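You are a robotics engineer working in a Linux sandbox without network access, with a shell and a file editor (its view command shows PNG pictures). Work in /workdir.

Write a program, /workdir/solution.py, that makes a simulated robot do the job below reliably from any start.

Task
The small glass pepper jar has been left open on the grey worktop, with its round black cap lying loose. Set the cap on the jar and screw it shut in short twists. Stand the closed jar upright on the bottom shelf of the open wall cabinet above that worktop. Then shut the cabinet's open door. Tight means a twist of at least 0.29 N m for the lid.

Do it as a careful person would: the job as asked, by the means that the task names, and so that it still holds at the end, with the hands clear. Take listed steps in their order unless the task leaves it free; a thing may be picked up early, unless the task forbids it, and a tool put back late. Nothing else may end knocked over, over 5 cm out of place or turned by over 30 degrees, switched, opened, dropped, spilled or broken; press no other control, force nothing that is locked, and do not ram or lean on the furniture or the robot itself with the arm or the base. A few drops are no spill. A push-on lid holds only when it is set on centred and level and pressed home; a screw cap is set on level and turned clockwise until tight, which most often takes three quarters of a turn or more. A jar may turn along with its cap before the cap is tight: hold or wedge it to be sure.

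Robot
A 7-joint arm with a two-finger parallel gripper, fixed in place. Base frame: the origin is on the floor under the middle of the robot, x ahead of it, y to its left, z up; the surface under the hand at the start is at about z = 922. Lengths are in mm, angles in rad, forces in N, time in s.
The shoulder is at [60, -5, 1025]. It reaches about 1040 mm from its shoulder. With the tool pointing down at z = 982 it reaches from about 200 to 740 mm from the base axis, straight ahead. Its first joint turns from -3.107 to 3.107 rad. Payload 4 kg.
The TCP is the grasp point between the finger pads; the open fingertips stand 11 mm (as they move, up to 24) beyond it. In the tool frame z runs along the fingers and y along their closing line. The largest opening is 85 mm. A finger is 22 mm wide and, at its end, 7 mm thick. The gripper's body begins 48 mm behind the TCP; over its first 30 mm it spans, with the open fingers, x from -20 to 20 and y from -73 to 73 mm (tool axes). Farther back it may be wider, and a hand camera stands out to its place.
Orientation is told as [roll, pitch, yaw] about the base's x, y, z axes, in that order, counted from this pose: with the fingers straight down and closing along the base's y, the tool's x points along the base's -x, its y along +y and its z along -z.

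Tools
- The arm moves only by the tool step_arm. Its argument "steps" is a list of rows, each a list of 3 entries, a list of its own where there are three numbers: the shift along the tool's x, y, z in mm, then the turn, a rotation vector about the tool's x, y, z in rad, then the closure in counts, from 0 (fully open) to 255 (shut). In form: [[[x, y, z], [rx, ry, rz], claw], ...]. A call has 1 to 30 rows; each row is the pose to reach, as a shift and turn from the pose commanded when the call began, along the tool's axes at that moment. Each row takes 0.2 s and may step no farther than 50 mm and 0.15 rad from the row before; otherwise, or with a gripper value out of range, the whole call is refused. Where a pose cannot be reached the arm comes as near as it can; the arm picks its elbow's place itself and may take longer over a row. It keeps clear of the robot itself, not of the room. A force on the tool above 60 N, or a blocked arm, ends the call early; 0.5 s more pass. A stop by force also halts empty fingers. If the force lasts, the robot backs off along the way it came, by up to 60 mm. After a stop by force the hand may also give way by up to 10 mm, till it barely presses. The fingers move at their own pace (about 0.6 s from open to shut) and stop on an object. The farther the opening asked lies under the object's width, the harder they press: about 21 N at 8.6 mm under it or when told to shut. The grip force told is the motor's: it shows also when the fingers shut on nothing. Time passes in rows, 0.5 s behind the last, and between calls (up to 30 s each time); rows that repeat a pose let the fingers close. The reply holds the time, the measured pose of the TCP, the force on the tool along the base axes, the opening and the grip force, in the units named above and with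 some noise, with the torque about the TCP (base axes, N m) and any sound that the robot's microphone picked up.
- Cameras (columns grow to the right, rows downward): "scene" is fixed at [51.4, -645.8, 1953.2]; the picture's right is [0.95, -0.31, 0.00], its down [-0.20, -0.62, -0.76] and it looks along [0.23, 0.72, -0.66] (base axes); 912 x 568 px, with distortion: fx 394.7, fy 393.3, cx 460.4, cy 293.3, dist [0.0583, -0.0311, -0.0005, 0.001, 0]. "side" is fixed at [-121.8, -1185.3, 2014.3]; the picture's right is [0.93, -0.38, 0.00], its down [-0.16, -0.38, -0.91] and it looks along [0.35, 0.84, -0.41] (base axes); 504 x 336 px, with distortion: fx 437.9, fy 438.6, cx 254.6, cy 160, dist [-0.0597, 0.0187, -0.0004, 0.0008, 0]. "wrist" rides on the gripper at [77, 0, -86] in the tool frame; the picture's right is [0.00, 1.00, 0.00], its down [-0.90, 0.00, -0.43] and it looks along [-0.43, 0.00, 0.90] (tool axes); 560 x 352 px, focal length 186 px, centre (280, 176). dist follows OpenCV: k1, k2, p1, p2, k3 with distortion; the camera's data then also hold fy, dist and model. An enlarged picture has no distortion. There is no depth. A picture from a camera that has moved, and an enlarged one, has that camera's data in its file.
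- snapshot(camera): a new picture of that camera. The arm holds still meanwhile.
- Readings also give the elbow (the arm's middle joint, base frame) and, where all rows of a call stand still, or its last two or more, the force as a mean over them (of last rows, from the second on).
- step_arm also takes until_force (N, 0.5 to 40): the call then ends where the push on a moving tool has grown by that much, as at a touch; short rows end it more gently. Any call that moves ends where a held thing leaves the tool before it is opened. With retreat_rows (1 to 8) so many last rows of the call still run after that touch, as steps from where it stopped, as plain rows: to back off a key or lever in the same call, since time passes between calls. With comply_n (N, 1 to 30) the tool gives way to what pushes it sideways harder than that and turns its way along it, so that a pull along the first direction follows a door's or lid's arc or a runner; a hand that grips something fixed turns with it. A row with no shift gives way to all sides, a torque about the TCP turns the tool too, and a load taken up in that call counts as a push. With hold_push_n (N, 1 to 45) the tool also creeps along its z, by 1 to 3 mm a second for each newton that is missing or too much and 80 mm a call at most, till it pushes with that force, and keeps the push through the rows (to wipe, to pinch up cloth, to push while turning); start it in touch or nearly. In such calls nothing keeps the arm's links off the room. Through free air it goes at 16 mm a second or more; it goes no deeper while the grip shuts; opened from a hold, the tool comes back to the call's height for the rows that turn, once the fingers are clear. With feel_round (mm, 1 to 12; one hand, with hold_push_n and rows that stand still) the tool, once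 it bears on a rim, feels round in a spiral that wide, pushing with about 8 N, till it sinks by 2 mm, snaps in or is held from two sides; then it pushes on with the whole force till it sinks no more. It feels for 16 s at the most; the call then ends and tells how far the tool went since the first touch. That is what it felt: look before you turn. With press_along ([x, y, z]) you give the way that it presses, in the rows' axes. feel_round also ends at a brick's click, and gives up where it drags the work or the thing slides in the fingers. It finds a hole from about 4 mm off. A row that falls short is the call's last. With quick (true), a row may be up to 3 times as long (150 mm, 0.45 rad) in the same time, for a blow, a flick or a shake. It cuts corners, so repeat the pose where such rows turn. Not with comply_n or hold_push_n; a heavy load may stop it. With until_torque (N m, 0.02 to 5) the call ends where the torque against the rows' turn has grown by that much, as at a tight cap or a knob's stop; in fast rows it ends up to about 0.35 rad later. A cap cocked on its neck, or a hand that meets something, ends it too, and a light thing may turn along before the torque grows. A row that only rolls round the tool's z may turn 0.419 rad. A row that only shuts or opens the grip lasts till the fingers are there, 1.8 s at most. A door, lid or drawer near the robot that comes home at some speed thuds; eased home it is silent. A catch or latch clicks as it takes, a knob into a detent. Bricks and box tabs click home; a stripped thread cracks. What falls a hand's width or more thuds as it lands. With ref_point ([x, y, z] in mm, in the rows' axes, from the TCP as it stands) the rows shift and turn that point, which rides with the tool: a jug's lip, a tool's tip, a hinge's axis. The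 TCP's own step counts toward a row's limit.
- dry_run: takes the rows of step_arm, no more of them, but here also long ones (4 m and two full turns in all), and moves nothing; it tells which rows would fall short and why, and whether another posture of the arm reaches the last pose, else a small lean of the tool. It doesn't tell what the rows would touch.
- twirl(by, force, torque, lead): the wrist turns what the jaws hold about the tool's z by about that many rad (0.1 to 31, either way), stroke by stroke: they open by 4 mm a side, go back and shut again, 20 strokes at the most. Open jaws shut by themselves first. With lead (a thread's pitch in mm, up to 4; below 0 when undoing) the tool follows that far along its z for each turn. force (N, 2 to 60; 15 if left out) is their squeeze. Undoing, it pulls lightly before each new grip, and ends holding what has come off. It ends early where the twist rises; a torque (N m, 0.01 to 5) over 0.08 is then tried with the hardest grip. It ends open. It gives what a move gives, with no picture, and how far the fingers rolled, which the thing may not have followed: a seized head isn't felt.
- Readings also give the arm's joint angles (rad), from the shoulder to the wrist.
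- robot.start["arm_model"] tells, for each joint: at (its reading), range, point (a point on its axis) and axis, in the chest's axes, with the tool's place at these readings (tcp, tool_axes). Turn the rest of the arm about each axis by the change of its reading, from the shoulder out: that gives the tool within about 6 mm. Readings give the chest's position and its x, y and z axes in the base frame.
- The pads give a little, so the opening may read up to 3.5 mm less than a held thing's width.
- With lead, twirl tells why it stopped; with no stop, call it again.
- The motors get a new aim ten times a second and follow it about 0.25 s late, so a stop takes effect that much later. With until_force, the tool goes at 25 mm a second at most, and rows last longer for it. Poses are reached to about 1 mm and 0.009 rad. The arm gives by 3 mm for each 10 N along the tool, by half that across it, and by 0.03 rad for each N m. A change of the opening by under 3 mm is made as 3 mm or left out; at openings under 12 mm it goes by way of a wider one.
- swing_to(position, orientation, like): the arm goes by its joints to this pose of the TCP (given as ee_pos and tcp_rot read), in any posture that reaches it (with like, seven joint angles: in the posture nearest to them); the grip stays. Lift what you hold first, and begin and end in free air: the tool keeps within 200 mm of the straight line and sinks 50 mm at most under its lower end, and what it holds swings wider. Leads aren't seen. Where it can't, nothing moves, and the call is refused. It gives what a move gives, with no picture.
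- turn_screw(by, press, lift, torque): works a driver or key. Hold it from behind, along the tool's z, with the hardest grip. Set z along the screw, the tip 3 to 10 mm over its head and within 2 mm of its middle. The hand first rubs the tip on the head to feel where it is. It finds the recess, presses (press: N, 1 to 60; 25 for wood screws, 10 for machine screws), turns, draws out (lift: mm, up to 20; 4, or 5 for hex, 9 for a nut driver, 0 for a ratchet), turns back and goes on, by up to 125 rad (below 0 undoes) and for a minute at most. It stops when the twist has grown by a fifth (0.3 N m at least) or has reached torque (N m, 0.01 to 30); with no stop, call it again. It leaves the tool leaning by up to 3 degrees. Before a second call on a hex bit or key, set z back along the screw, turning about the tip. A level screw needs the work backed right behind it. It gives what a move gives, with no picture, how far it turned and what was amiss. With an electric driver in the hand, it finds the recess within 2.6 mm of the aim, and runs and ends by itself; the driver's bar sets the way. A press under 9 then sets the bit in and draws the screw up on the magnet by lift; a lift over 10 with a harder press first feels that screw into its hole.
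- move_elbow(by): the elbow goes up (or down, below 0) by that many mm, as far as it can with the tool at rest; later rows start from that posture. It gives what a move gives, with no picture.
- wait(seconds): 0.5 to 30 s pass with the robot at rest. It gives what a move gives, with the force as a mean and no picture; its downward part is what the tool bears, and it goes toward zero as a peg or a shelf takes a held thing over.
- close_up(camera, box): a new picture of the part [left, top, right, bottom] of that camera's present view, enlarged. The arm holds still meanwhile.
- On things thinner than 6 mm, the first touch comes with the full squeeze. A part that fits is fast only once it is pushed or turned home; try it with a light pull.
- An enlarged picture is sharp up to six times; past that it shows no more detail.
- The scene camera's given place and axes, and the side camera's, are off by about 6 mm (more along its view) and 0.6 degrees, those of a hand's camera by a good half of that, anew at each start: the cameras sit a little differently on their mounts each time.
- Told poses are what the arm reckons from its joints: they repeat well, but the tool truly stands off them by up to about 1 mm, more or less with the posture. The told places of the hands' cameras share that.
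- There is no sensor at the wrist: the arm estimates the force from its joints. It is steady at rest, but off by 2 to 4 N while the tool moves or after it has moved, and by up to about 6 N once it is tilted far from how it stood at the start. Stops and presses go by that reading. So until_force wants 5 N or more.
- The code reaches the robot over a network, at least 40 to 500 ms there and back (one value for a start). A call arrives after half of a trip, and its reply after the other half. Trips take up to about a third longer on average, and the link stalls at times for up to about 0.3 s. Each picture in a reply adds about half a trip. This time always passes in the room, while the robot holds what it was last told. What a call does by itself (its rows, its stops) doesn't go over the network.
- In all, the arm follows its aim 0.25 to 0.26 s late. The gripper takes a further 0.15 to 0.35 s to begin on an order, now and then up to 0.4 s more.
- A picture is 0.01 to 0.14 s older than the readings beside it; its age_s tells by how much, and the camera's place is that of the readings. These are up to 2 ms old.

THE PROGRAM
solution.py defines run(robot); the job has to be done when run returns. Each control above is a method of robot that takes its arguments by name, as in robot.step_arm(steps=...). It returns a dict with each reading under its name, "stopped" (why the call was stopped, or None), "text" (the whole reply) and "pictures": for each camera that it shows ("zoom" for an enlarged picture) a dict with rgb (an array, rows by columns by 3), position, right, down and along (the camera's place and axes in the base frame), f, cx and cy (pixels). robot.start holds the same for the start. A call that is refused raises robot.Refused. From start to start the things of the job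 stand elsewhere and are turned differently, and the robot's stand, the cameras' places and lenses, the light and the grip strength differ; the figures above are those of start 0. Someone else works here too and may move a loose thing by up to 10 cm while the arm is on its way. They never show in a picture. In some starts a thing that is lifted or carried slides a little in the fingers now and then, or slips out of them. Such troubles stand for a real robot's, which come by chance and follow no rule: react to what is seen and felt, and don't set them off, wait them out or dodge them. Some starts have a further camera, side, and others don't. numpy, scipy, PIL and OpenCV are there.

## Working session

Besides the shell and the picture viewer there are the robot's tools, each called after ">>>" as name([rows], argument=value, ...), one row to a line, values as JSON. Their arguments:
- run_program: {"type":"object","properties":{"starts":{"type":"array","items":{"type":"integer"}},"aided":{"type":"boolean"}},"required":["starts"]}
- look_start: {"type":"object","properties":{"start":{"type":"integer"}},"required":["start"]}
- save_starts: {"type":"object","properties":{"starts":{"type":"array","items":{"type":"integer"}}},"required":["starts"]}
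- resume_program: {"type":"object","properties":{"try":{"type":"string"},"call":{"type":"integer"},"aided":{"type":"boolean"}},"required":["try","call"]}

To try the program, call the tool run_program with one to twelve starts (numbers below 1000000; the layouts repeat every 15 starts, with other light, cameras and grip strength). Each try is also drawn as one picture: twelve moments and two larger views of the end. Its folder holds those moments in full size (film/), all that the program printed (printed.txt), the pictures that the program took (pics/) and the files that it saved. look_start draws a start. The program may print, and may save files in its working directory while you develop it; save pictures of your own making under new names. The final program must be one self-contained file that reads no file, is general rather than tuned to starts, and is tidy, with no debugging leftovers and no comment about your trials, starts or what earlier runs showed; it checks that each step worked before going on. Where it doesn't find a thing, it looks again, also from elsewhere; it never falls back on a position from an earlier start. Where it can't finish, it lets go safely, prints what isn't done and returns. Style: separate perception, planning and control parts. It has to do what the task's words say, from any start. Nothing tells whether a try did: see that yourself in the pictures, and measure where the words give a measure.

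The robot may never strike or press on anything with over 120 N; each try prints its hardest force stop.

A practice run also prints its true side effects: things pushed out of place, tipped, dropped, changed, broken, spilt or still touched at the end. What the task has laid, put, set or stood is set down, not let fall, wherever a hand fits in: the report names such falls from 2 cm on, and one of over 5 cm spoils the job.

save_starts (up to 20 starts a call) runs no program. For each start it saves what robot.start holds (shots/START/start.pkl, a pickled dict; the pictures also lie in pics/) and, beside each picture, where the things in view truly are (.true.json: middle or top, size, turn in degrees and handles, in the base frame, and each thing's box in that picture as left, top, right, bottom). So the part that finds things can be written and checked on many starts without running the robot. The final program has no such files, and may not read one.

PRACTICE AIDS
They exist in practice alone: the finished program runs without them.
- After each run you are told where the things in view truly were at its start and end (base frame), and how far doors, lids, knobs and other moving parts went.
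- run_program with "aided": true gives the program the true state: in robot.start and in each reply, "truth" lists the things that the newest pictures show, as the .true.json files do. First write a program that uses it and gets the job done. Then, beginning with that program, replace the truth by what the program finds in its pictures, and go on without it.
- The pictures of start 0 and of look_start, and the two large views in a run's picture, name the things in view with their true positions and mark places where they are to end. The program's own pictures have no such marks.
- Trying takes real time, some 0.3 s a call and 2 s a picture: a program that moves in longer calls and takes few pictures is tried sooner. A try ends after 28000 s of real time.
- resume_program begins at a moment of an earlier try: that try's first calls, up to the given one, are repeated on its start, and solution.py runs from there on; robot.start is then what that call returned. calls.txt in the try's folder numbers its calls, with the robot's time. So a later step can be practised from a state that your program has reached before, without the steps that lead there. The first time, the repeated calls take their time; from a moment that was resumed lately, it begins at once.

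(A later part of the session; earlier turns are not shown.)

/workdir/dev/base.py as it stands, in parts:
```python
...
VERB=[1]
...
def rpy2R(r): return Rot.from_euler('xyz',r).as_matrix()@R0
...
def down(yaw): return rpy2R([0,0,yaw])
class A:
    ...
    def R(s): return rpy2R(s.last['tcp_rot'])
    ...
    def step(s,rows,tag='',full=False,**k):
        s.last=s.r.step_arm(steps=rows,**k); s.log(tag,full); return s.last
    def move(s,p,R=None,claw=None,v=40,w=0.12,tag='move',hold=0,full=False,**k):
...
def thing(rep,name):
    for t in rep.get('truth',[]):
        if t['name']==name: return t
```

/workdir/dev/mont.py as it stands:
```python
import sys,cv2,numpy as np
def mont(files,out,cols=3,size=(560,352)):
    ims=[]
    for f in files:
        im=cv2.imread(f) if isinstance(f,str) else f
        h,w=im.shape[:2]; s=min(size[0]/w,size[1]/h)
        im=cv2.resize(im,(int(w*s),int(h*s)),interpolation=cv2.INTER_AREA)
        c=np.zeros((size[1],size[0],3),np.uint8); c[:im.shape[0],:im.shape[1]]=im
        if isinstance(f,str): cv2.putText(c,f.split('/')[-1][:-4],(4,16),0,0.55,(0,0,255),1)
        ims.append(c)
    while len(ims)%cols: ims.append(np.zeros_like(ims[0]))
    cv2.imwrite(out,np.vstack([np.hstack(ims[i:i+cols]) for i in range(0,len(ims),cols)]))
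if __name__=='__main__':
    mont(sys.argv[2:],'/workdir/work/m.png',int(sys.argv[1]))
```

>>> resume_program(try="runs/003_start0", call=101, aided=true)

```text
start 0: the program ran to its end; ended at 248 s after 89 calls; force stops 0; side effects: spice jar is still touched; picture: runs/008_start0/film.png
truly, at the start (base frame, mm): spice jar middle [615.0, -54.0, 972.0], turned -155.0 degrees; near wall cabinet left door middle [448.0, 237.0, 1748.0], turned to 90.0 degrees (shut 0.0, open 100.0); lid middle [550.0, -100.0, 931.0], turned 0.0 degrees; near base cabinet drawer middle [612.0, -48.0, 772.0], slid to 0.0 (shut 0.0, open 360.0)
truly, at the end (base frame, mm): spice jar middle [624.0, -63.0, 972.0], turned 111.0 degrees; near wall cabinet left door middle [448.0, 237.0, 1748.0], turned to 90.0 degrees (shut 0.0, open 100.0); lid middle [624.0, -63.0, 1017.0], turned 3.0 degrees; near base cabinet drawer middle [612.0, -48.0, 772.0], slid to 0.0 (shut 0.0, open 360.0)
truly, parts that move: near wall cabinet left door turns from 0 (shut) to 100 (open) degrees: 90 at the start, 90 to 90 on the way, 90 at the end; near base cabinet drawer slides from 0 (shut) to 360 (open) mm: 0 at the start, 0 to 0 on the way, 0 at the end
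TRUTH jar [622.0, -58.0, 972.0] 112.0 0 lid [622.0, -58.0, 1017.0] 4.0 0 rel 252.0
move t 230.2 p [622.3, -58.6, 1061.1] r [0.0, -0.004, 3.14] F [-2.2, -0.5, 1.1] M [0.36, -0.19, 0.02] w 75.2 g 0.1 q [-0.131, 0.644, -0.059, 0.899, 0.035, 1.602, 0.084]  
move t 231.0 p [622.6, -56.9, 1062.7] r [0.002, 0.005, 3.14] F [-0.5, 0.6, -0.8] M [0.1, 0.02, 0.04] w 75.2 g 0.0 q [-0.127, 0.637, -0.058, 0.908, 0.037, 1.593, 0.08]  
move t 234.1 p [621.4, -58.5, 999.7] r [0.002, 0.004, 3.138] F [-1.1, 0.8, 1.2] M [0.02, 0.04, 0.07] w 75.2 g 0.1 q [-0.134, 0.648, -0.058, 1.089, 0.037, 1.401, 0.079]  
grip t 236.2 p [621.2, -58.4, 999.5] r [0.002, 0.005, 3.138] F [-1.8, 0.4, 0.3] M [0.08, -0.15, 0.1] w 42.3 g 20.8 q [-0.134, 0.648, -0.059, 1.091, 0.037, 1.4, 0.079]  
drag t 237.6 p [622.7, -71.1, 999.3] r [-0.002, 0.016, -3.142] F [-1.3, 4.2, 14.1] M [0.14, -0.14, 0.08] w 42.3 g 20.5 q [-0.161, 0.648, -0.059, 1.093, 0.031, 1.388, 0.108]  
drag t 239.0 p [623.0, -87.3, 999.3] r [-0.002, 0.018, -3.142] F [-2.0, 4.0, 15.2] M [0.1, -0.16, 0.06] w 42.3 g 20.7 q [-0.187, 0.653, -0.058, 1.082, 0.031, 1.391, 0.136]  
     TRUTH jar [624.0, -87.0, 972.0] 112.0 0 lid [624.0, -87.0, 1017.0] 4.0 0 rel 252.0
drag t 240.5 p [622.1, -78.4, 999.3] r [0.009, 0.017, 3.135] F [-1.3, -5.8, 14.1] M [0.31, -0.21, 0.01] w 42.3 g 20.5 q [-0.164, 0.644, -0.052, 1.096, 0.04, 1.382, 0.108]  
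drag t 241.9 p [622.8, -62.2, 999.4] r [0.007, 0.017, 3.135] F [-0.9, -5.3, 13.3] M [0.26, -0.15, 0.01] w 42.3 g 20.8 q [-0.136, 0.642, -0.054, 1.103, 0.04, 1.381, 0.079]  
     TRUTH jar [624.0, -62.0, 972.0] 111.0 0 lid [624.0, -62.0, 1017.0] 4.0 0 rel 253.0
drag t 243.5 p [622.9, -70.7, 999.1] r [-0.004, 0.018, -3.14] F [-2.1, 5.7, 13.9] M [-0.06, -0.08, 0.28] w 42.3 g 20.7 q [-0.159, 0.646, -0.058, 1.094, 0.03, 1.386, 0.108]  
drag t 244.9 p [622.9, -87.3, 998.7] r [-0.002, 0.018, -3.14] F [-1.7, 3.3, 13.7] M [0.08, -0.12, 0.1] w 42.3 g 20.3 q [-0.187, 0.653, -0.056, 1.084, 0.03, 1.389, 0.138]  
     TRUTH jar [624.0, -87.0, 972.0] 111.0 0 lid [624.0, -87.0, 1017.0] 4.0 0 rel 253.0
drag t 246.4 p [622.5, -77.7, 998.8] r [0.007, 0.019, 3.136] F [-1.1, -4.3, 13.1] M [0.09, -0.16, 0.14] w 42.3 g 20.7 q [-0.162, 0.646, -0.052, 1.098, 0.037, 1.381, 0.108]  
drag t 247.8 p [623.0, -62.9, 998.8] r [0.011, 0.017, 3.134] F [0.8, -6.5, 13.0] M [0.33, 0.12, 0.11] w 42.3 g 20.7 q [-0.134, 0.642, -0.052, 1.103, 0.04, 1.379, 0.079]  
     TRUTH jar [624.0, -63.0, 972.0] 111.0 0 lid [624.0, -63.0, 1017.0] 3.0 0 rel 252.0
```

```bash
cd /workdir; sed 's/ q \[.*\]//' runs/008_start0/printed.txt | cut -c1-300 | grep -v ^move | head -26
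```

```text
     TRUTH jar [618.0, -55.0, 972.0] -46.0 0 lid [618.0, -55.0, 1017.0] -146.0 0 rel 260.0
FREE [-0.02, 0.14, 0.0, 0.17, 0.09, 0.18, -0.02, 0.08, -0.02, 0.07, 0.02, -0.09, 0.05, -0.04, -0.11, -0.03] 0.029375000000000002
     TRUTH jar [622.0, -55.0, 972.0] -69.0 0 lid [622.0, -55.0, 1017.0] -173.0 0 rel 256.0
    [621.0, -54.2, 1049.2] [0.023, 0.024, -2.555] [-1.4, 0.3, 45.9] 15.2
     TRUTH jar [622.0, -58.0, 972.0] -91.0 0 lid [622.0, -58.0, 1017.0] 164.0 0 rel 255.0
    [620.7, -57.2, 1048.4] [0.012, 0.031, -3.042] [-1.6, -2.2, 42.8] 17.9
     TRUTH jar [620.0, -58.0, 972.0] -117.0 0 lid [620.0, -58.0, 1017.0] 137.0 0 rel 254.0
    [618.9, -57.3, 1048.5] [-0.005, 0.031, 2.765] [-3.5, -1.8, 44.8] 17.9
     TRUTH jar [621.0, -55.0, 972.0] -143.0 0 lid [621.0, -55.0, 1017.0] 111.0 0 rel 254.0
    [619.1, -55.5, 1049.1] [-0.026, 0.017, 2.281] [-5.0, 0.3, 45.9] 11.5
PUSH 45 [0.36, 0.41, 0.34, 0.3, 0.35, 0.22, 0.08, 0.25, 0.2, 0.3, 0.32, 0.29, 0.49, 0.33, 0.2, 0.14] 0.28625 [44.6, 45.7, 45.3, 45.9, 44.1, 41.8, 44.4, 42.8, 44.8, 46.4, 46.2, 44.8, 45.5, 44.5, 44.7, 45.9]
     TRUTH jar [621.0, -55.0, 972.0] -143.0 0 lid [621.0, -55.0, 1017.0] 111.0 0 rel 254.0
     TRUTH jar [627.0, -55.0, 972.0] -169.0 0 lid [627.0, -55.0, 1017.0] 85.0 0 rel 254.0
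    [624.6, -52.5, 1048.3] [0.025, 0.028, -2.555] [-1.9, 0.9, 53.0] 16.1
     TRUTH jar [627.0, -60.0, 972.0] 166.0 0 lid [627.0, -60.0, 1017.0] 59.0 0 rel 253.0
    [625.8, -57.0, 1049.2] [0.016, 0.042, -3.039] [0.2, -1.6, 54.3] 9.7
     TRUTH jar [624.0, -62.0, 972.0] 140.0 0 lid [624.0, -62.0, 1017.0] 32.0 0 rel 252.0
    [623.6, -59.1, 1049.1] [-0.006, 0.035, 2.763] [-3.3, -3.6, 55.8] 8.7
     TRUTH jar [622.0, -58.0, 972.0] 113.0 0 lid [622.0, -58.0, 1017.0] 5.0 0 rel 252.0
    [622.5, -57.0, 1049.2] [-0.021, 0.021, 2.286] [-7.0, -1.1, 54.5] 8.1
PUSH 55 [0.14, 0.22, 0.18, 0.24, 0.37, 0.28, 0.18, 0.2, 0.34, 0.29, 0.38, 0.5, 0.41, 0.33, 0.38, 0.51] 0.309375 [53.0, 51.0, 53.4, 53.0, 53.1, 55.5, 54.4, 54.3, 54.8, 57.5, 54.9, 55.8, 56.3, 55.3, 56.3, 54.5]
     TRUTH jar [622.0, -58.0, 972.0] 112.0 0 lid [622.0, -58.0, 1017.0] 4.0 0 rel 252.0
grip t 236.2 p [621.2, -58.4, 999.5] r [0.002, 0.005, 3.138] F [-1.8, 0.4, 0.3] M [0.08, -0.15, 0.1] w 42.3 g 20.8  
drag t 237.6 p [622.7, -71.1, 999.3] r [-0.002, 0.016, -3.142] F [-1.3, 4.2, 14.1] M [0.14, -0.14, 0.08] w 42.3 g 20.5  
drag t 239.0 p [623.0, -87.3, 999.3] r [-0.002, 0.018, -3.142] F [-2.0, 4.0, 15.2] M [0.1, -0.16, 0.06] w 42.3 g 20.7  
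     TRUTH jar [624.0, -87.0, 972.0] 112.0 0 lid [624.0, -87.0, 1017.0] 4.0 0 rel 252.0
```

```bash
cd /workdir && cat > dev/e7.py <<'EOF'
def tr(robot,a=None,cam='wrist'):
    r=robot.snapshot(camera=cam)
    j=thing(r,'spice jar'); l=thing(r,'lid')
    if j and l: print('     TRUTH jar',j['centre'],j['yaw'],j['tilt'],'lid',l['centre'],l['yaw'],l['tilt'],'rel',(l['yaw']-j['yaw'])%360)
    else: print('     TRUTH',j,l)
    return j,l
def level(a,g):
    z=a.R[:,2]; rv=np.cross(z,[0,0,-1.])*g
    return a.R.T@rv
def run(robot):
    a=A(robot); a.claw=0
    j,l=tr(robot); c=np.array(l['centre'])
    VERB[0]=0
    claw=218; FR=[];LD=[]
    for blk in range(4):
        push=55
        a.move([c[0],c[1],1062],down(4.4),claw=claw)
        M=[]
        for i in range(20):
            a.step([[[0,0,0],[0,0,0.12],claw]]); M.append(a.last['moment'][2])
        print('FREE',M,np.mean(M)); FR+=M
        a.move([c[0],c[1],1062],down(3.2));a.move([c[0],c[1],1062],down(4.4),claw=claw); a.move([c[0],c[1],1058],down(4.4))
        a.move([c[0],c[1],1040],v=3,until_force=6)
        a.step([[[0,0,0],[0,0,0],claw]]*6,'push',hold_push_n=40)
        M=[];F=[];RX=[]
        for i in range(3):
            dz=float(np.clip((push-a.last['ft_force'][2])*0.4,-2,4))
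            a.step([[[0,0,dz],list(level(a,0.7)),claw]])
        for i in range(20):
            dz=float(np.clip((push-a.last['ft_force'][2])*0.25,-2,1))
            a.step([[[0,0,dz],list(level(a,0.4)+[0,0,0.12]),claw]]); M.append(a.last['moment'][2]); F.append(a.last['ft_force'][2])
            if a.last['stopped']: print(a.last['stopped']); break
            if i%5==4:
                t0=a.last['clock']; w=robot.wait(seconds=0.5); RX.append((round(w['clock']-t0,1),round(w['moment'][2]-M[-1],2)))
                print('   ',a.last['ee_pos'],a.last['tcp_rot'],a.last['ft_force'],a.last['gripper_width'])
        print('PUSH',push,M,np.mean(M),np.mean(F),RX); LD+=M
        a.step([[[0,0,-push*0.8*k/5],[0,0,0],claw] for k in range(1,6)],'up')
        a.step([[[0,0,-10],[0,0,0],claw]],'up')
        j,l=tr(robot); c=np.array(l['centre'])
    print(np.mean(FR),np.std(FR),np.mean(LD),np.std(LD))
EOF
cat dev/base.py dev/e7.py > solution.py
```

```text
(no output)
```

>>> resume_program(try="runs/003_start0", call=101, aided=true)

```text
start 0: the program ran to its end; ended at 370 s after 225 calls; force stops 0; side effects: spice jar is still touched; spice jar/cap is still touched; picture: runs/009_start0/film.png
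truly, at the start (base frame, mm): spice jar middle [615.0, -54.0, 972.0], turned -155.0 degrees; near wall cabinet left door middle [448.0, 237.0, 1748.0], turned to 90.0 degrees (shut 0.0, open 100.0); lid middle [550.0, -100.0, 931.0], turned 0.0 degrees; near base cabinet drawer middle [612.0, -48.0, 772.0], slid to 0.0 (shut 0.0, open 360.0)
truly, at the end (base frame, mm): spice jar middle [622.0, -60.0, 1008.0], turned -170.0 degrees; near wall cabinet left door middle [448.0, 237.0, 1748.0], turned to 90.0 degrees (shut 0.0, open 100.0); lid middle [622.0, -59.0, 1052.0], turned 81.0 degrees; near base cabinet drawer middle [612.0, -48.0, 772.0], slid to 0.0 (shut 0.0, open 360.0)
truly, parts that move: near wall cabinet left door turns from 0 (shut) to 100 (open) degrees: 90 at the start, 90 to 90 on the way, 90 at the end; near base cabinet drawer slides from 0 (shut) to 360 (open) mm: 0 at the start, 0 to 0 on the way, 0 at the end
.4, 0.57, 0.57, 0.27, 0.41, 0.28, 0.08, 0.29, 0.15, 0.13, 0.2, 0.29, 0.25, 0.17, 0.07, 0.32, 0.09] 0.279 32.474999999999994 [(1.1, -0.11), (1.1, 0.04), (1.1, -0.05), (1.1, -0.05)]
     TRUTH jar [618.0, -57.0, 978.0] -171.0 0 lid [618.0, -57.0, 1022.0] 81.0 0 rel 252.0
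FREE [0.14, 0.02, 0.22, 0.09, 0.09, 0.09, -0.03, 0.01, 0.12, 0.16, 0.06, -0.01, -0.01, 0.31, 0.12, 0.04, 0.03, 0.05, 0.13, 0.08] 0.08550000000000002
    [620.4, -56.2, 1017.0] [0.003, 0.003, -2.473] [-0.1, 0.4, 31.0] 38.9
    [620.7, -56.7, 1014.1] [0.0, 0.003, -3.068] [-1.1, 0.5, 32.9] 40.7
    [621.2, -56.7, 1013.9] [0.0, 0.004, 2.611] [-3.7, -0.4, 38.9] 41.2
    [621.8, -58.3, 1013.5] [0.0, 0.002, 2.011] [-1.4, -0.8, 45.1] 41.2
PUSH 55 [0.25, 0.28, 0.28, 0.3, 0.38, 0.17, 0.22, 0.24, 0.32, 0.44, 0.24, 0.28, 0.15, 0.4, 0.28, 0.22, 0.29, 0.42, 0.35, 0.18] 0.2845 34.400000000000006 [(1.1, -0.1), (1.1, -0.25), (1.1, -0.13), (1.1, -0.08)]
     TRUTH jar [618.0, -58.0, 991.0] -170.0 2 lid [619.0, -58.0, 1035.0] 82.0 2 rel 252.0
FREE [0.04, 0.08, 0.13, 0.17, 0.11, 0.11, 0.16, 0.08, 0.19, 0.31, 0.09, 0.14, 0.05, 0.05, 0.03, 0.13, 0.21, 0.19, 0.19, 0.0] 0.123
    [619.6, -58.4, 1013.9] [0.005, 0.005, -2.47] [-4.2, 0.2, 35.6] 40.7
    [621.8, -57.4, 1013.7] [0.002, 0.005, -3.07] [-4.7, 3.4, 40.7] 41.2
    [623.0, -58.3, 1013.5] [0.0, 0.007, 2.613] [-1.5, -0.5, 48.5] 41.2
    [621.8, -59.2, 989.9] [0.017, -0.016, 2.007] [1.4, 0.8, 22.4] 42.3
PUSH 55 [0.35, 0.01, 0.27, 0.31, 0.28, 0.26, 0.25, 0.11, 0.11, 0.17, 0.29, 0.16, 0.01, 0.33, 0.2, 0.31, 0.32, 0.24, 0.3, 0.13] 0.22049999999999997 40.995 [(1.1, -0.02), (1.1, -0.15), (1.1, 0.01), (1.1, 0.03)]
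     TRUTH jar [620.0, -59.0, 1008.0] -170.0 2 lid [621.0, -59.0, 1053.0] 82.0 2 rel 252.0
FREE [0.01, -0.02, 0.12, 0.06, 0.03, 0.07, 0.03, 0.09, 0.14, 0.12, 0.07, 0.11, 0.16, 0.11, 0.13, 0.04, 0.07, 0.17, 0.02, 0.05] 0.079
    [621.7, -59.6, 990.6] [0.005, 0.005, -2.478] [0.0, -0.1, 5.6] 42.3
    [622.5, -60.9, 990.6] [0.003, 0.003, -3.081] [-0.3, -2.1, 14.6] 42.3
    [623.1, -62.9, 990.1] [0.0, -0.003, 2.599] [-1.3, -4.3, 21.6] 42.3
    [621.2, -63.4, 990.3] [0.002, 0.002, 2.003] [-4.1, -3.5, 28.1] 42.3
PUSH 55 [0.19, 0.05, 0.24, 0.19, -0.02, 0.11, 0.11, 0.05, 0.11, 0.27, 0.15, 0.23, 0.13, 0.22, 0.23, 0.32, 0.22, 0.04, 0.13, 0.25] 0.161 13.665000000000001 [(1.1, -0.05), (1.1, -0.06), (1.1, -0.04), (1.1, -0.06)]
     TRUTH jar [622.0, -60.0, 1007.0] -170.0 0 lid [622.0, -59.0, 1052.0] 81.0 0 rel 251.0
0.08125 0.07748185271403879 0.23625 0.11626881568159193
```

```bash
cd /workdir; sed 's/ q \[.*\]//' runs/009_start0/printed.txt | cut -c1-300 | grep -v ^move | head -17
```

```text
     TRUTH jar [618.0, -55.0, 972.0] -46.0 0 lid [618.0, -55.0, 1017.0] -146.0 0 rel 260.0
FREE [0.08, 0.1, -0.03, -0.03, 0.06, 0.02, 0.17, -0.01, 0.1, 0.13, 0.06, 0.09, 0.07, 0.07, -0.02, 0.06, -0.02, -0.03, -0.19, 0.07] 0.0375
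    [620.5, -53.4, 1048.9] [0.002, 0.003, -2.478] [-3.0, 0.2, 54.4] 15.6
    [618.5, -54.8, 1014.5] [-0.007, -0.038, -3.086] [1.2, 1.2, 8.9] 88.1
    [618.4, -55.0, 1015.5] [-0.003, 0.0, 2.602] [0.0, -0.4, 14.7] 88.1
    [618.5, -55.1, 1012.1] [0.004, -0.003, 1.997] [-1.3, -0.6, 19.4] 88.1
PUSH 55 [0.29, 0.35, 0.4, 0.4, 0.57, 0.57, 0.27, 0.41, 0.28, 0.08, 0.29, 0.15, 0.13, 0.2, 0.29, 0.25, 0.17, 0.07, 0.32, 0.09] 0.279 32.474999999999994 [(1.1, -0.11), (1.1, 0.04), (1.1, -0.05), (1.1, -0.05)]
     TRUTH jar [618.0, -57.0, 978.0] -171.0 0 lid [618.0, -57.0, 1022.0] 81.0 0 rel 252.0
FREE [0.14, 0.02, 0.22, 0.09, 0.09, 0.09, -0.03, 0.01, 0.12, 0.16, 0.06, -0.01, -0.01, 0.31, 0.12, 0.04, 0.03, 0.05, 0.13, 0.08] 0.08550000000000002
    [620.4, -56.2, 1017.0] [0.003, 0.003, -2.473] [-0.1, 0.4, 31.0] 38.9
    [620.7, -56.7, 1014.1] [0.0, 0.003, -3.068] [-1.1, 0.5, 32.9] 40.7
    [621.2, -56.7, 1013.9] [0.0, 0.004, 2.611] [-3.7, -0.4, 38.9] 41.2
    [621.8, -58.3, 1013.5] [0.0, 0.002, 2.011] [-1.4, -0.8, 45.1] 41.2
PUSH 55 [0.25, 0.28, 0.28, 0.3, 0.38, 0.17, 0.22, 0.24, 0.32, 0.44, 0.24, 0.28, 0.15, 0.4, 0.28, 0.22, 0.29, 0.42, 0.35, 0.18] 0.2845 34.400000000000006 [(1.1, -0.1), (1.1, -0.25), (1.1, -0.13), (1.1, -0.08)]
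     TRUTH jar [618.0, -58.0, 991.0] -170.0 2 lid [619.0, -58.0, 1035.0] 82.0 2 rel 252.0
FREE [0.04, 0.08, 0.13, 0.17, 0.11, 0.11, 0.16, 0.08, 0.19, 0.31, 0.09, 0.14, 0.05, 0.05, 0.03, 0.13, 0.21, 0.19, 0.19, 0.0] 0.123
    [619.6, -58.4, 1013.9] [0.005, 0.005, -2.47] [-4.2, 0.2, 35.6] 40.7
```

```bash
cd /workdir && cat > dev/e8.py <<'EOF'
def tr(robot,a=None,cam='wrist'):
    r=robot.snapshot(camera=cam)
    j=thing(r,'spice jar'); l=thing(r,'lid')
    if j and l: print('     TRUTH jar',j['centre'],j['yaw'],j['tilt'],'lid',l['centre'],l['yaw'],l['tilt'],'rel',(l['yaw']-j['yaw'])%360)
    else: print('     TRUTH',j,l)
    return j,l
def level(a,g):
    z=a.R[:,2]; rv=np.cross(z,[0,0,-1.])*g
    return a.R.T@rv
def run(robot):
    a=A(robot); a.claw=0
    j,l=tr(robot); c=np.array(l['centre'])
    claw=0; LD=[]
    for push in (45,55):
        a.move([c[0],c[1],1010],down(4.2),claw=claw); a.move([c[0],c[1],1000],down(4.2))
        a.move([c[0],c[1],950],v=3,until_force=6)
        tr(robot)
        a.step([[[0,0,0],[0,0,0],claw]]*6,'push',hold_push_n=40)
        M=[];F=[];RX=[]
        for i in range(3):
            dz=float(np.clip((push-a.last['ft_force'][2])*0.4,-2,4))
            a.step([[[0,0,dz],list(level(a,0.7)),claw]])
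        VERB[0]=0
        for i in range(16):
            dz=float(np.clip((push-a.last['ft_force'][2])*0.25,-2,1))
            a.step([[[0,0,dz],list(level(a,0.4)+[0,0,0.12]),claw]]); M.append(a.last['moment'][2]); F.append(a.last['ft_force'][2])
            if a.last['stopped']: print(a.last['stopped']); break
            if i%4==3:
                print('   ',a.last['ee_pos'],a.last['tcp_rot'],a.last['ft_force'],a.last['gripper_width']); tr(robot,cam='scene' if i==7 else 'wrist')
        VERB[0]=1
        print('PUSH',push,M,np.mean(M),np.mean(F),RX); LD+=M
        a.step([[[0,0,-push*0.8*k/5],[0,0,0],claw] for k in range(1,6)],'up')
        a.step([[[0,0,-30],[0,0,0],claw]],'up')
        j,l=tr(robot); c=np.array(j['centre'])
EOF
cat dev/base.py dev/e8.py > solution.py
```

```text
(no output)
```

>>> resume_program(try="runs/003_start0", call=101, aided=true)

```text
start 0: the program ran to its end; ended at 200 s after 63 calls; force stops 0; side effects: none; picture: runs/010_start0/film.png
truly, at the start (base frame, mm): spice jar middle [615.0, -54.0, 972.0], turned -155.0 degrees; near wall cabinet left door middle [448.0, 237.0, 1748.0], turned to 90.0 degrees (shut 0.0, open 100.0); lid middle [550.0, -100.0, 931.0], turned 0.0 degrees; near base cabinet drawer middle [612.0, -48.0, 772.0], slid to 0.0 (shut 0.0, open 360.0)
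truly, at the end (base frame, mm): spice jar middle [630.0, -54.0, 972.0], turned 105.0 degrees; near wall cabinet left door middle [448.0, 237.0, 1748.0], turned to 90.0 degrees (shut 0.0, open 100.0); lid middle [630.0, -54.0, 1017.0], turned -3.0 degrees; near base cabinet drawer middle [612.0, -48.0, 772.0], slid to 0.0 (shut 0.0, open 360.0)
truly, parts that move: near wall cabinet left door turns from 0 (shut) to 100 (open) degrees: 90 at the start, 90 to 90 on the way, 90 at the end; near base cabinet drawer slides from 0 (shut) to 360 (open) mm: 0 at the start, 0 to 0 on the way, 0 at the end
 1.452, 1.03]  
move t 176.9 p [624.2, -54.8, 1000.6] r [0.0, -0.002, -2.082] F [-1.3, 0.0, 2.1] M [0.18, -0.12, 0.05] w 85.1 g 0.0 q [-0.251, 0.681, -0.325, 1.059, 0.208, 1.431, 1.025]  
move t 179.7 p [624.8, -54.6, 977.3] r [0.0, -0.002, -2.082] F [0.3, -0.9, 2.8] M [0.21, 0.11, 0.06] w 85.1 g 0.0 q [-0.255, 0.695, -0.323, 1.112, 0.209, 1.367, 1.019] STOP stopped in row 11: the force on the tool changed by as much as was asked; the commanded pose now lies on the row's line, as far along as the tool got
     TRUTH jar [624.0, -55.0, 972.0] -149.0 0 lid [624.0, -55.0, 1017.0] 105.0 0 rel 254.0
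push t 181.6 p [626.0, -55.0, 976.8] r [0.024, 0.009, -2.083] F [-6.6, -0.8, 38.7] M [0.22, 0.15, 0.14] w 85.1 g 0.1 q [-0.26, 0.681, -0.323, 1.141, 0.211, 1.325, 1.016]  
 t 182.4 p [626.0, -54.9, 976.7] r [0.016, 0.005, -2.084] F [-12.3, -1.4, 46.7] M [0.21, -0.26, 0.09] w 85.1 g 0.0 q [-0.257, 0.688, -0.321, 1.127, 0.211, 1.342, 1.018]  
 t 183.2 p [626.3, -54.9, 976.7] r [0.01, 0.003, -2.083] F [-12.0, -0.6, 49.5] M [0.07, -0.14, 0.1] w 85.1 g 0.0 q [-0.255, 0.693, -0.321, 1.119, 0.211, 1.351, 1.016]  
 t 184.0 p [626.0, -55.0, 976.6] r [0.01, 0.002, -2.085] F [-11.6, 0.1, 51.5] M [0.04, 0.04, 0.03] w 85.1 g 0.1 q [-0.253, 0.693, -0.319, 1.117, 0.211, 1.353, 1.016]  
    [630.9, -53.0, 976.6] [-0.002, 0.002, -2.554] [-1.0, 2.2, 54.1] 85.1
     TRUTH jar [630.0, -53.0, 972.0] -175.0 0 lid [630.0, -53.0, 1017.0] 79.0 0 rel 254.0
    [631.5, -55.6, 976.7] [-0.004, -0.002, -3.033] [-0.7, -0.1, 54.9] 85.1
     TRUTH jar [630.0, -55.0, 972.0] 159.0 0 lid [630.0, -55.0, 1017.0] 51.0 0 rel 252.0
    [630.2, -56.0, 976.7] [-0.005, 0.003, 2.768] [-1.6, -2.8, 54.4] 85.1
     TRUTH jar [630.0, -55.0, 972.0] 132.0 0 lid [630.0, -55.0, 1017.0] 24.0 0 rel 252.0
    [629.9, -55.4, 976.7] [-0.002, 0.002, 2.29] [-4.3, -0.7, 56.4] 85.1
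     TRUTH jar [630.0, -54.0, 972.0] 105.0 0 lid [630.0, -54.0, 1017.0] -3.0 0 rel 252.0
PUSH 55 [0.15, 0.37, 0.38, 0.29, 0.43, 0.58, 0.44, 0.4, 0.33, 0.44, 0.48, 0.38, 0.47, 0.44, 0.48, 0.32] 0.39874999999999994 54.4125 []
up t 199.0 p [626.4, -54.4, 980.0] r [0.033, -0.028, 2.278] F [-0.4, 0.2, 0.7] M [0.18, 0.03, 0.07] w 85.1 g 0.0 q [-0.023, 0.705, 0.157, 1.047, -0.094, 1.438, -0.705]  
up t 199.8 p [627.3, -54.7, 1009.5] r [0.036, -0.028, 2.277] F [-0.5, -0.6, -0.2] M [0.29, -0.01, 0.11] w 85.1 g 0.1 q [-0.024, 0.698, 0.159, 0.965, -0.093, 1.529, -0.709]  
     TRUTH jar [630.0, -54.0, 972.0] 105.0 0 lid [630.0, -54.0, 1017.0] -3.0 0 rel 252.0
```

```bash
cd /workdir; sed 's/ q \[.*\]//' runs/010_start0/printed.txt | cut -c1-200 | head -24; python3 dev/mont.py 3 $(ls runs/010_start0/pics/*wrist.png | sed -n '2,4p')
```

```text
     TRUTH jar [618.0, -55.0, 972.0] -46.0 0 lid [618.0, -55.0, 1017.0] -146.0 0 rel 260.0
move t 148.1 p [617.6, -54.8, 1009.9] r [-0.002, 0.0, -2.076] F [-1.6, -0.4, 0.8] M [0.23, -0.19, 0.08] w 85.1 g 0.1  
move t 149.0 p [618.0, -55.4, 1000.4] r [-0.002, 0.0, -2.087] F [-0.4, -0.8, -1.0] M [0.24, 0.0, 0.07] w 85.1 g 0.1  
move t 151.6 p [618.2, -55.2, 977.4] r [-0.002, 0.0, -2.087] F [-1.5, -1.2, 3.0] M [0.31, 0.01, -0.04] w 85.1 g 0.0 STOP stopped in row 10: the force on the tool changed by as much as was asked; the c
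     TRUTH jar [618.0, -55.0, 972.0] -46.0 0 lid [618.0, -55.0, 1017.0] -146.0 0 rel 260.0
push t 153.6 p [619.1, -55.3, 976.9] r [0.022, 0.009, -2.087] F [-8.6, -1.5, 38.2] M [0.35, 0.09, 0.09] w 85.1 g 0.1  
 t 154.3 p [619.4, -55.1, 976.9] r [0.013, 0.005, -2.087] F [-10.8, -0.5, 42.8] M [0.19, -0.09, 0.11] w 85.1 g 0.1  
 t 155.1 p [619.1, -55.2, 976.8] r [0.013, 0.005, -2.087] F [-10.9, -0.6, 45.0] M [0.23, -0.26, 0.11] w 85.1 g 0.0  
 t 155.9 p [619.4, -55.3, 976.8] r [0.003, 0.002, -2.088] F [-9.4, 0.0, 43.5] M [0.27, -0.11, 0.14] w 85.1 g 0.1  
    [623.0, -53.1, 976.8] [0.0, -0.004, -2.557] [-2.2, 1.5, 44.2] 85.1
     TRUTH jar [623.0, -52.0, 972.0] -69.0 0 lid [623.0, -52.0, 1017.0] -173.0 0 rel 256.0
    [623.5, -55.1, 976.7] [-0.002, -0.004, -3.037] [-1.5, -0.1, 43.4] 85.1
     TRUTH jar [624.0, -54.0, 972.0] -95.0 0 lid [624.0, -54.0, 1017.0] 160.0 0 rel 255.0
    [623.4, -56.3, 976.7] [-0.003, -0.004, 2.766] [-1.0, 0.5, 43.5] 85.1
     TRUTH jar [624.0, -56.0, 972.0] -122.0 0 lid [624.0, -56.0, 1017.0] 133.0 0 rel 255.0
    [624.3, -56.0, 976.6] [-0.002, 0.0, 2.286] [0.4, 0.1, 45.8] 85.1
     TRUTH jar [625.0, -55.0, 972.0] -149.0 0 lid [625.0, -55.0, 1017.0] 106.0 0 rel 255.0
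PUSH 45 [0.03, 0.18, 0.32, 0.22, 0.2, 0.21, 0.18, 0.24, 0.18, 0.4, 0.36, 0.34, 0.39, 0.32, 0.37, 0.52] 0.27875000000000005 44.431250000000006 []
up t 171.2 p [618.4, -55.7, 979.5] r [0.026, -0.033, 2.274] F [0.2, 0.2, -1.4] M [0.11, 0.2, 0.01] w 85.1 g 0.0  
up t 172.0 p [620.5, -56.1, 1010.2] r [0.026, -0.031, 2.274] F [-2.1, -0.3, 0.8] M [0.12, -0.14, 0.13] w 85.1 g 0.0  
     TRUTH jar [624.0, -55.0, 972.0] -149.0 0 lid [624.0, -55.0, 1017.0] 105.0 0 rel 254.0
move t 176.1 p [623.5, -55.0, 1009.0] r [0.0, -0.002, -2.08] F [-0.3, 0.0, 0.5] M [0.15, 0.13, -0.06] w 85.1 g 0.1  
move t 176.9 p [624.2, -54.8, 1000.6] r [0.0, -0.002, -2.082] F [-1.3, 0.0, 2.1] M [0.18, -0.12, 0.05] w 85.1 g 0.0  
move t 179.7 p [624.8, -54.6, 977.3] r [0.0, -0.002, -2.082] F [0.3, -0.9, 2.8] M [0.21, 0.11, 0.06] w 85.1 g 0.0 STOP stopped in row 11: the force on the tool changed by as much as was asked; the com
```

View /workdir/work/m.png

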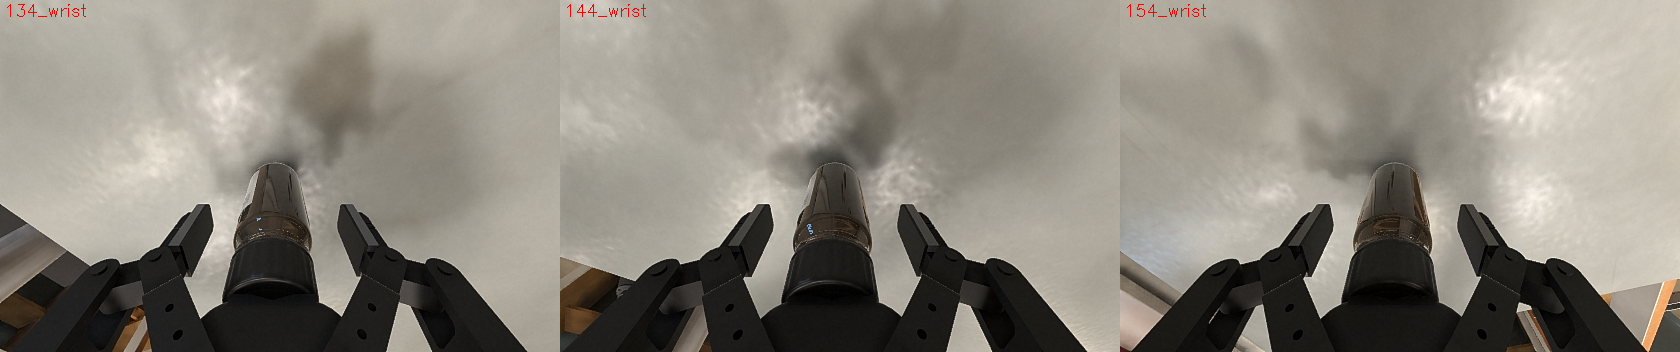

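```bash
cd /workdir && cat > dev/kin.py <<'EOF'
import numpy as np
from scipy.spatial.transform import Rotation as Rot
def rotm(a,t):
    K=np.array([[0,-a[2],a[1]],[a[2],0,-a[0]],[-a[1],a[0],0]]); return np.eye(3)+np.sin(t)*K+(1-np.cos(t))*K@K
class Kin:
    def __init__(s,start):
        m=start['arm_model']; c=np.array(start['chest position'])
        s.at=np.array(m['at']); s.lim=np.array(m['range']); s.P=np.array(m['point'])+c
        s.A=np.array(m['axis']); s.A/=np.linalg.norm(s.A,axis=1)[:,None]
        s.tcp=np.array(m['tcp'])+c; s.R=Rot.from_matrix(np.array(m['tool_axes']).T).as_matrix()
    def fk(s,q):
        R=np.eye(3); t=np.zeros(3); P=[];A=[]
        for i in range(7):
            P.append(R@s.P[i]+t); A.append(R@s.A[i])
            Ri=rotm(s.A[i],q[i]-s.at[i]); t=t+R@(s.P[i]-Ri@s.P[i]); R=R@Ri
        return R@s.tcp+t,R@s.R,np.array(P),np.array(A)
    def jac(s,q):
        p,R,P,A=s.fk(q); return p,R,np.vstack([np.cross(A,p-P).T/1000,A.T])
    def ik(s,q,p,R,it=20):
        q=np.array(q,float)
        for _ in range(it):
            p0,R0_,J=s.jac(q); e=np.r_[(p-p0)/1000,Rot.from_matrix(R@R0_.T).as_rotvec()]
            if np.linalg.norm(e)<1e-5: break
            dq=J.T@np.linalg.solve(J@J.T+1e-5*np.eye(6),e); q+=dq*min(1,0.3/np.abs(dq).max())
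        return q
    def track(s,q,p,R,n=20):
        p0,R0_,_,_=s.fk(q); rv=Rot.from_matrix(R0_.T@R).as_rotvec()
        for i in range(1,n+1): q=s.ik(q,p0+(p-p0)*i/n,R0_@Rot.from_rotvec(rv*i/n).as_matrix())
        return q
EOF
python3 - <<'EOF'
import sys,re,pickle; sys.path.insert(0,'/workdir/dev')
from kin import *; from base import rpy2R
np.set_printoptions(precision=3,suppress=True,linewidth=160)
st=pickle.load(open('/workdir/shots/0/start.pkl','rb')); k=Kin(st)
q=np.array(st['joint angles'])
for l in open('/workdir/runs/002_start0/printed.txt'):
    m=re.search(r' p (\[.*?\]) r (\[.*?\]).* q (\[.*?\])',l)
    if not m: continue
    p,r,q1=[np.array(eval(x)) for x in m.groups()]
    pf,Rf,_,_=k.fk(q1); qq=k.track(q,p,rpy2R(r))
    print(l[:8],'fkerr',pf-p,'dq',q1-q,'prederr',np.abs(qq-q1).max().round(3))
    q=q1
EOF
```

```text
move t 1 fkerr [-0.381  0.217 -0.02 ] dq [-0.071  0.461  0.066 -0.441 -0.059 -0.016  0.128] prederr 0.017
move t 4 fkerr [-1.052  0.461 -0.126] dq [-0.159  0.035 -0.268  0.206  0.125 -0.242  1.098] prederr 0.008
move t 7 fkerr [-0.066 -0.538  0.224] dq [ 0.008  0.045  0.014  0.111  0.004 -0.161 -0.006] prederr 0.01
grip t 9 fkerr [-0.587 -0.006 -0.221] dq [ 0.     0.002  0.    -0.003 -0.002  0.007  0.   ] prederr 0.001
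move t 1 fkerr [-0.144 -0.538  0.118] dq [-0.003 -0.075 -0.011 -0.29  -0.009  0.363  0.014] prederr 0.008
move t 1 fkerr [ 0.     0.799 -0.275] dq [ 0.131  0.161  0.012 -0.239  0.011  0.08  -0.103] prederr 0.01
move t 1 fkerr [-0.505  0.1   -0.224] dq [-0.004 -0.004  0.006  0.092 -0.004 -0.09   0.   ] prederr 0.007
tw t 17. fkerr [ 0.124 -0.233  0.42 ] dq [ 0.051 -0.005  0.11   0.002 -0.063 -0.004 -0.399] prederr 0.012
tw t 18. fkerr [-0.631  1.092  0.122] dq [ 0.058 -0.004  0.111  0.009 -0.062 -0.002 -0.414] prederr 0.011
tw t 21. fkerr [-0.72   1.397 -0.001] dq [ 0.082  0.     0.171  0.014 -0.102 -0.001 -0.381] prederr 0.073
tw t 23. fkerr [-0.664  0.453 -0.339] dq [ 0.389  0.297  1.196 -0.019 -0.788  0.34   0.   ] prederr 1.097
grip t 2 fkerr [-0.48  -0.623 -0.075] dq [ 0.005  0.021  0.052  0.001 -0.039  0.024  0.016] prederr 0.05
move t 2 fkerr [0.01  0.202 0.229] dq [-0.049 -0.131 -0.33  -0.01   0.248 -0.139  1.679] prederr 0.021
grip t 3 fkerr [-0.18   0.063  0.323] dq [0.002 0.    0.002 0.002 0.    0.    0.   ] prederr 0.002
tw t 31. fkerr [-0.23  -0.65   0.358] dq [ 0.024  0.033  0.07   0.036 -0.054 -0.006 -0.415] prederr 0.016
tw t 32. fkerr [-0.265  0.115  0.556] dq [ 0.02   0.033  0.066  0.023 -0.054  0.009 -0.41 ] prederr 0.014
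tw t 34. fkerr [-0.291  0.417 -0.556] dq [ 0.019  0.039  0.063  0.028 -0.051  0.007 -0.417] prederr 0.015
tw t 35. fkerr [0.002 0.251 0.158] dq [ 0.012  0.036  0.058  0.017 -0.049  0.014 -0.419] prederr 0.015
grip t 3 fkerr [-0.19  -0.651  0.232] dq [-0.002 -0.001  0.     0.     0.     0.     0.001] prederr 0.001
move t 3 fkerr [-0.52   0.323  0.209] dq [-0.043  0.019  0.197 -0.165 -0.131  0.224 -0.012] prederr 0.19
```

>>> save_starts(starts=[15,16,17,18,19,20,21,22,23,24,25,26,27,28,29,1000,2001,3002,4003,5004])

```text
shots/15: start.pkl, pics/000_scene.true.json, pics/000_wrist.true.json, pics/000_side.true.json
shots/16: start.pkl, pics/000_scene.true.json, pics/000_wrist.true.json, pics/000_side.true.json
shots/17: start.pkl, pics/000_scene.true.json, pics/000_wrist.true.json, pics/000_side.true.json
shots/18: start.pkl, pics/000_scene.true.json, pics/000_wrist.true.json, pics/000_side.true.json
shots/19: start.pkl, pics/000_scene.true.json, pics/000_wrist.true.json, pics/000_side.true.json
shots/20: start.pkl, pics/000_scene.true.json, pics/000_wrist.true.json, pics/000_side.true.json
shots/21: start.pkl, pics/000_scene.true.json, pics/000_wrist.true.json, pics/000_side.true.json
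shots/22: start.pkl, pics/000_scene.true.json, pics/000_wrist.true.json, pics/000_side.true.json
shots/23: start.pkl, pics/000_scene.true.json, pics/000_wrist.true.json, pics/000_side.true.json
shots/24: start.pkl, pics/000_scene.true.json, pics/000_wrist.true.json, pics/000_side.true.json
shots/25: start.pkl, pics/000_scene.true.json, pics/000_wrist.true.json, pics/000_side.true.json
shots/26: start.pkl, pics/000_scene.true.json, pics/000_wrist.true.json, pics/000_side.true.json
shots/27: start.pkl, pics/000_scene.true.json, pics/000_wrist.true.json, pics/000_side.true.json
shots/28: start.pkl, pics/000_scene.true.json, pics/000_wrist.true.json, pics/000_side.true.json
shots/29: start.pkl, pics/000_scene.true.json, pics/000_wrist.true.json, pics/000_side.true.json
shots/1000: start.pkl, pics/000_scene.true.json, pics/000_wrist.true.json, pics/000_side.true.json
shots/2001: start.pkl, pics/000_scene.true.json, pics/000_wrist.true.json, pics/000_side.true.json
shots/3002: start.pkl, pics/000_scene.true.json, pics/000_wrist.true.json, pics/000_side.true.json
shots/4003: start.pkl, pics/000_scene.true.json, pics/000_wrist.true.json, pics/000_side.true.json
shots/5004: start.pkl, pics/000_scene.true.json, pics/000_wrist.true.json, pics/000_side.true.json
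```

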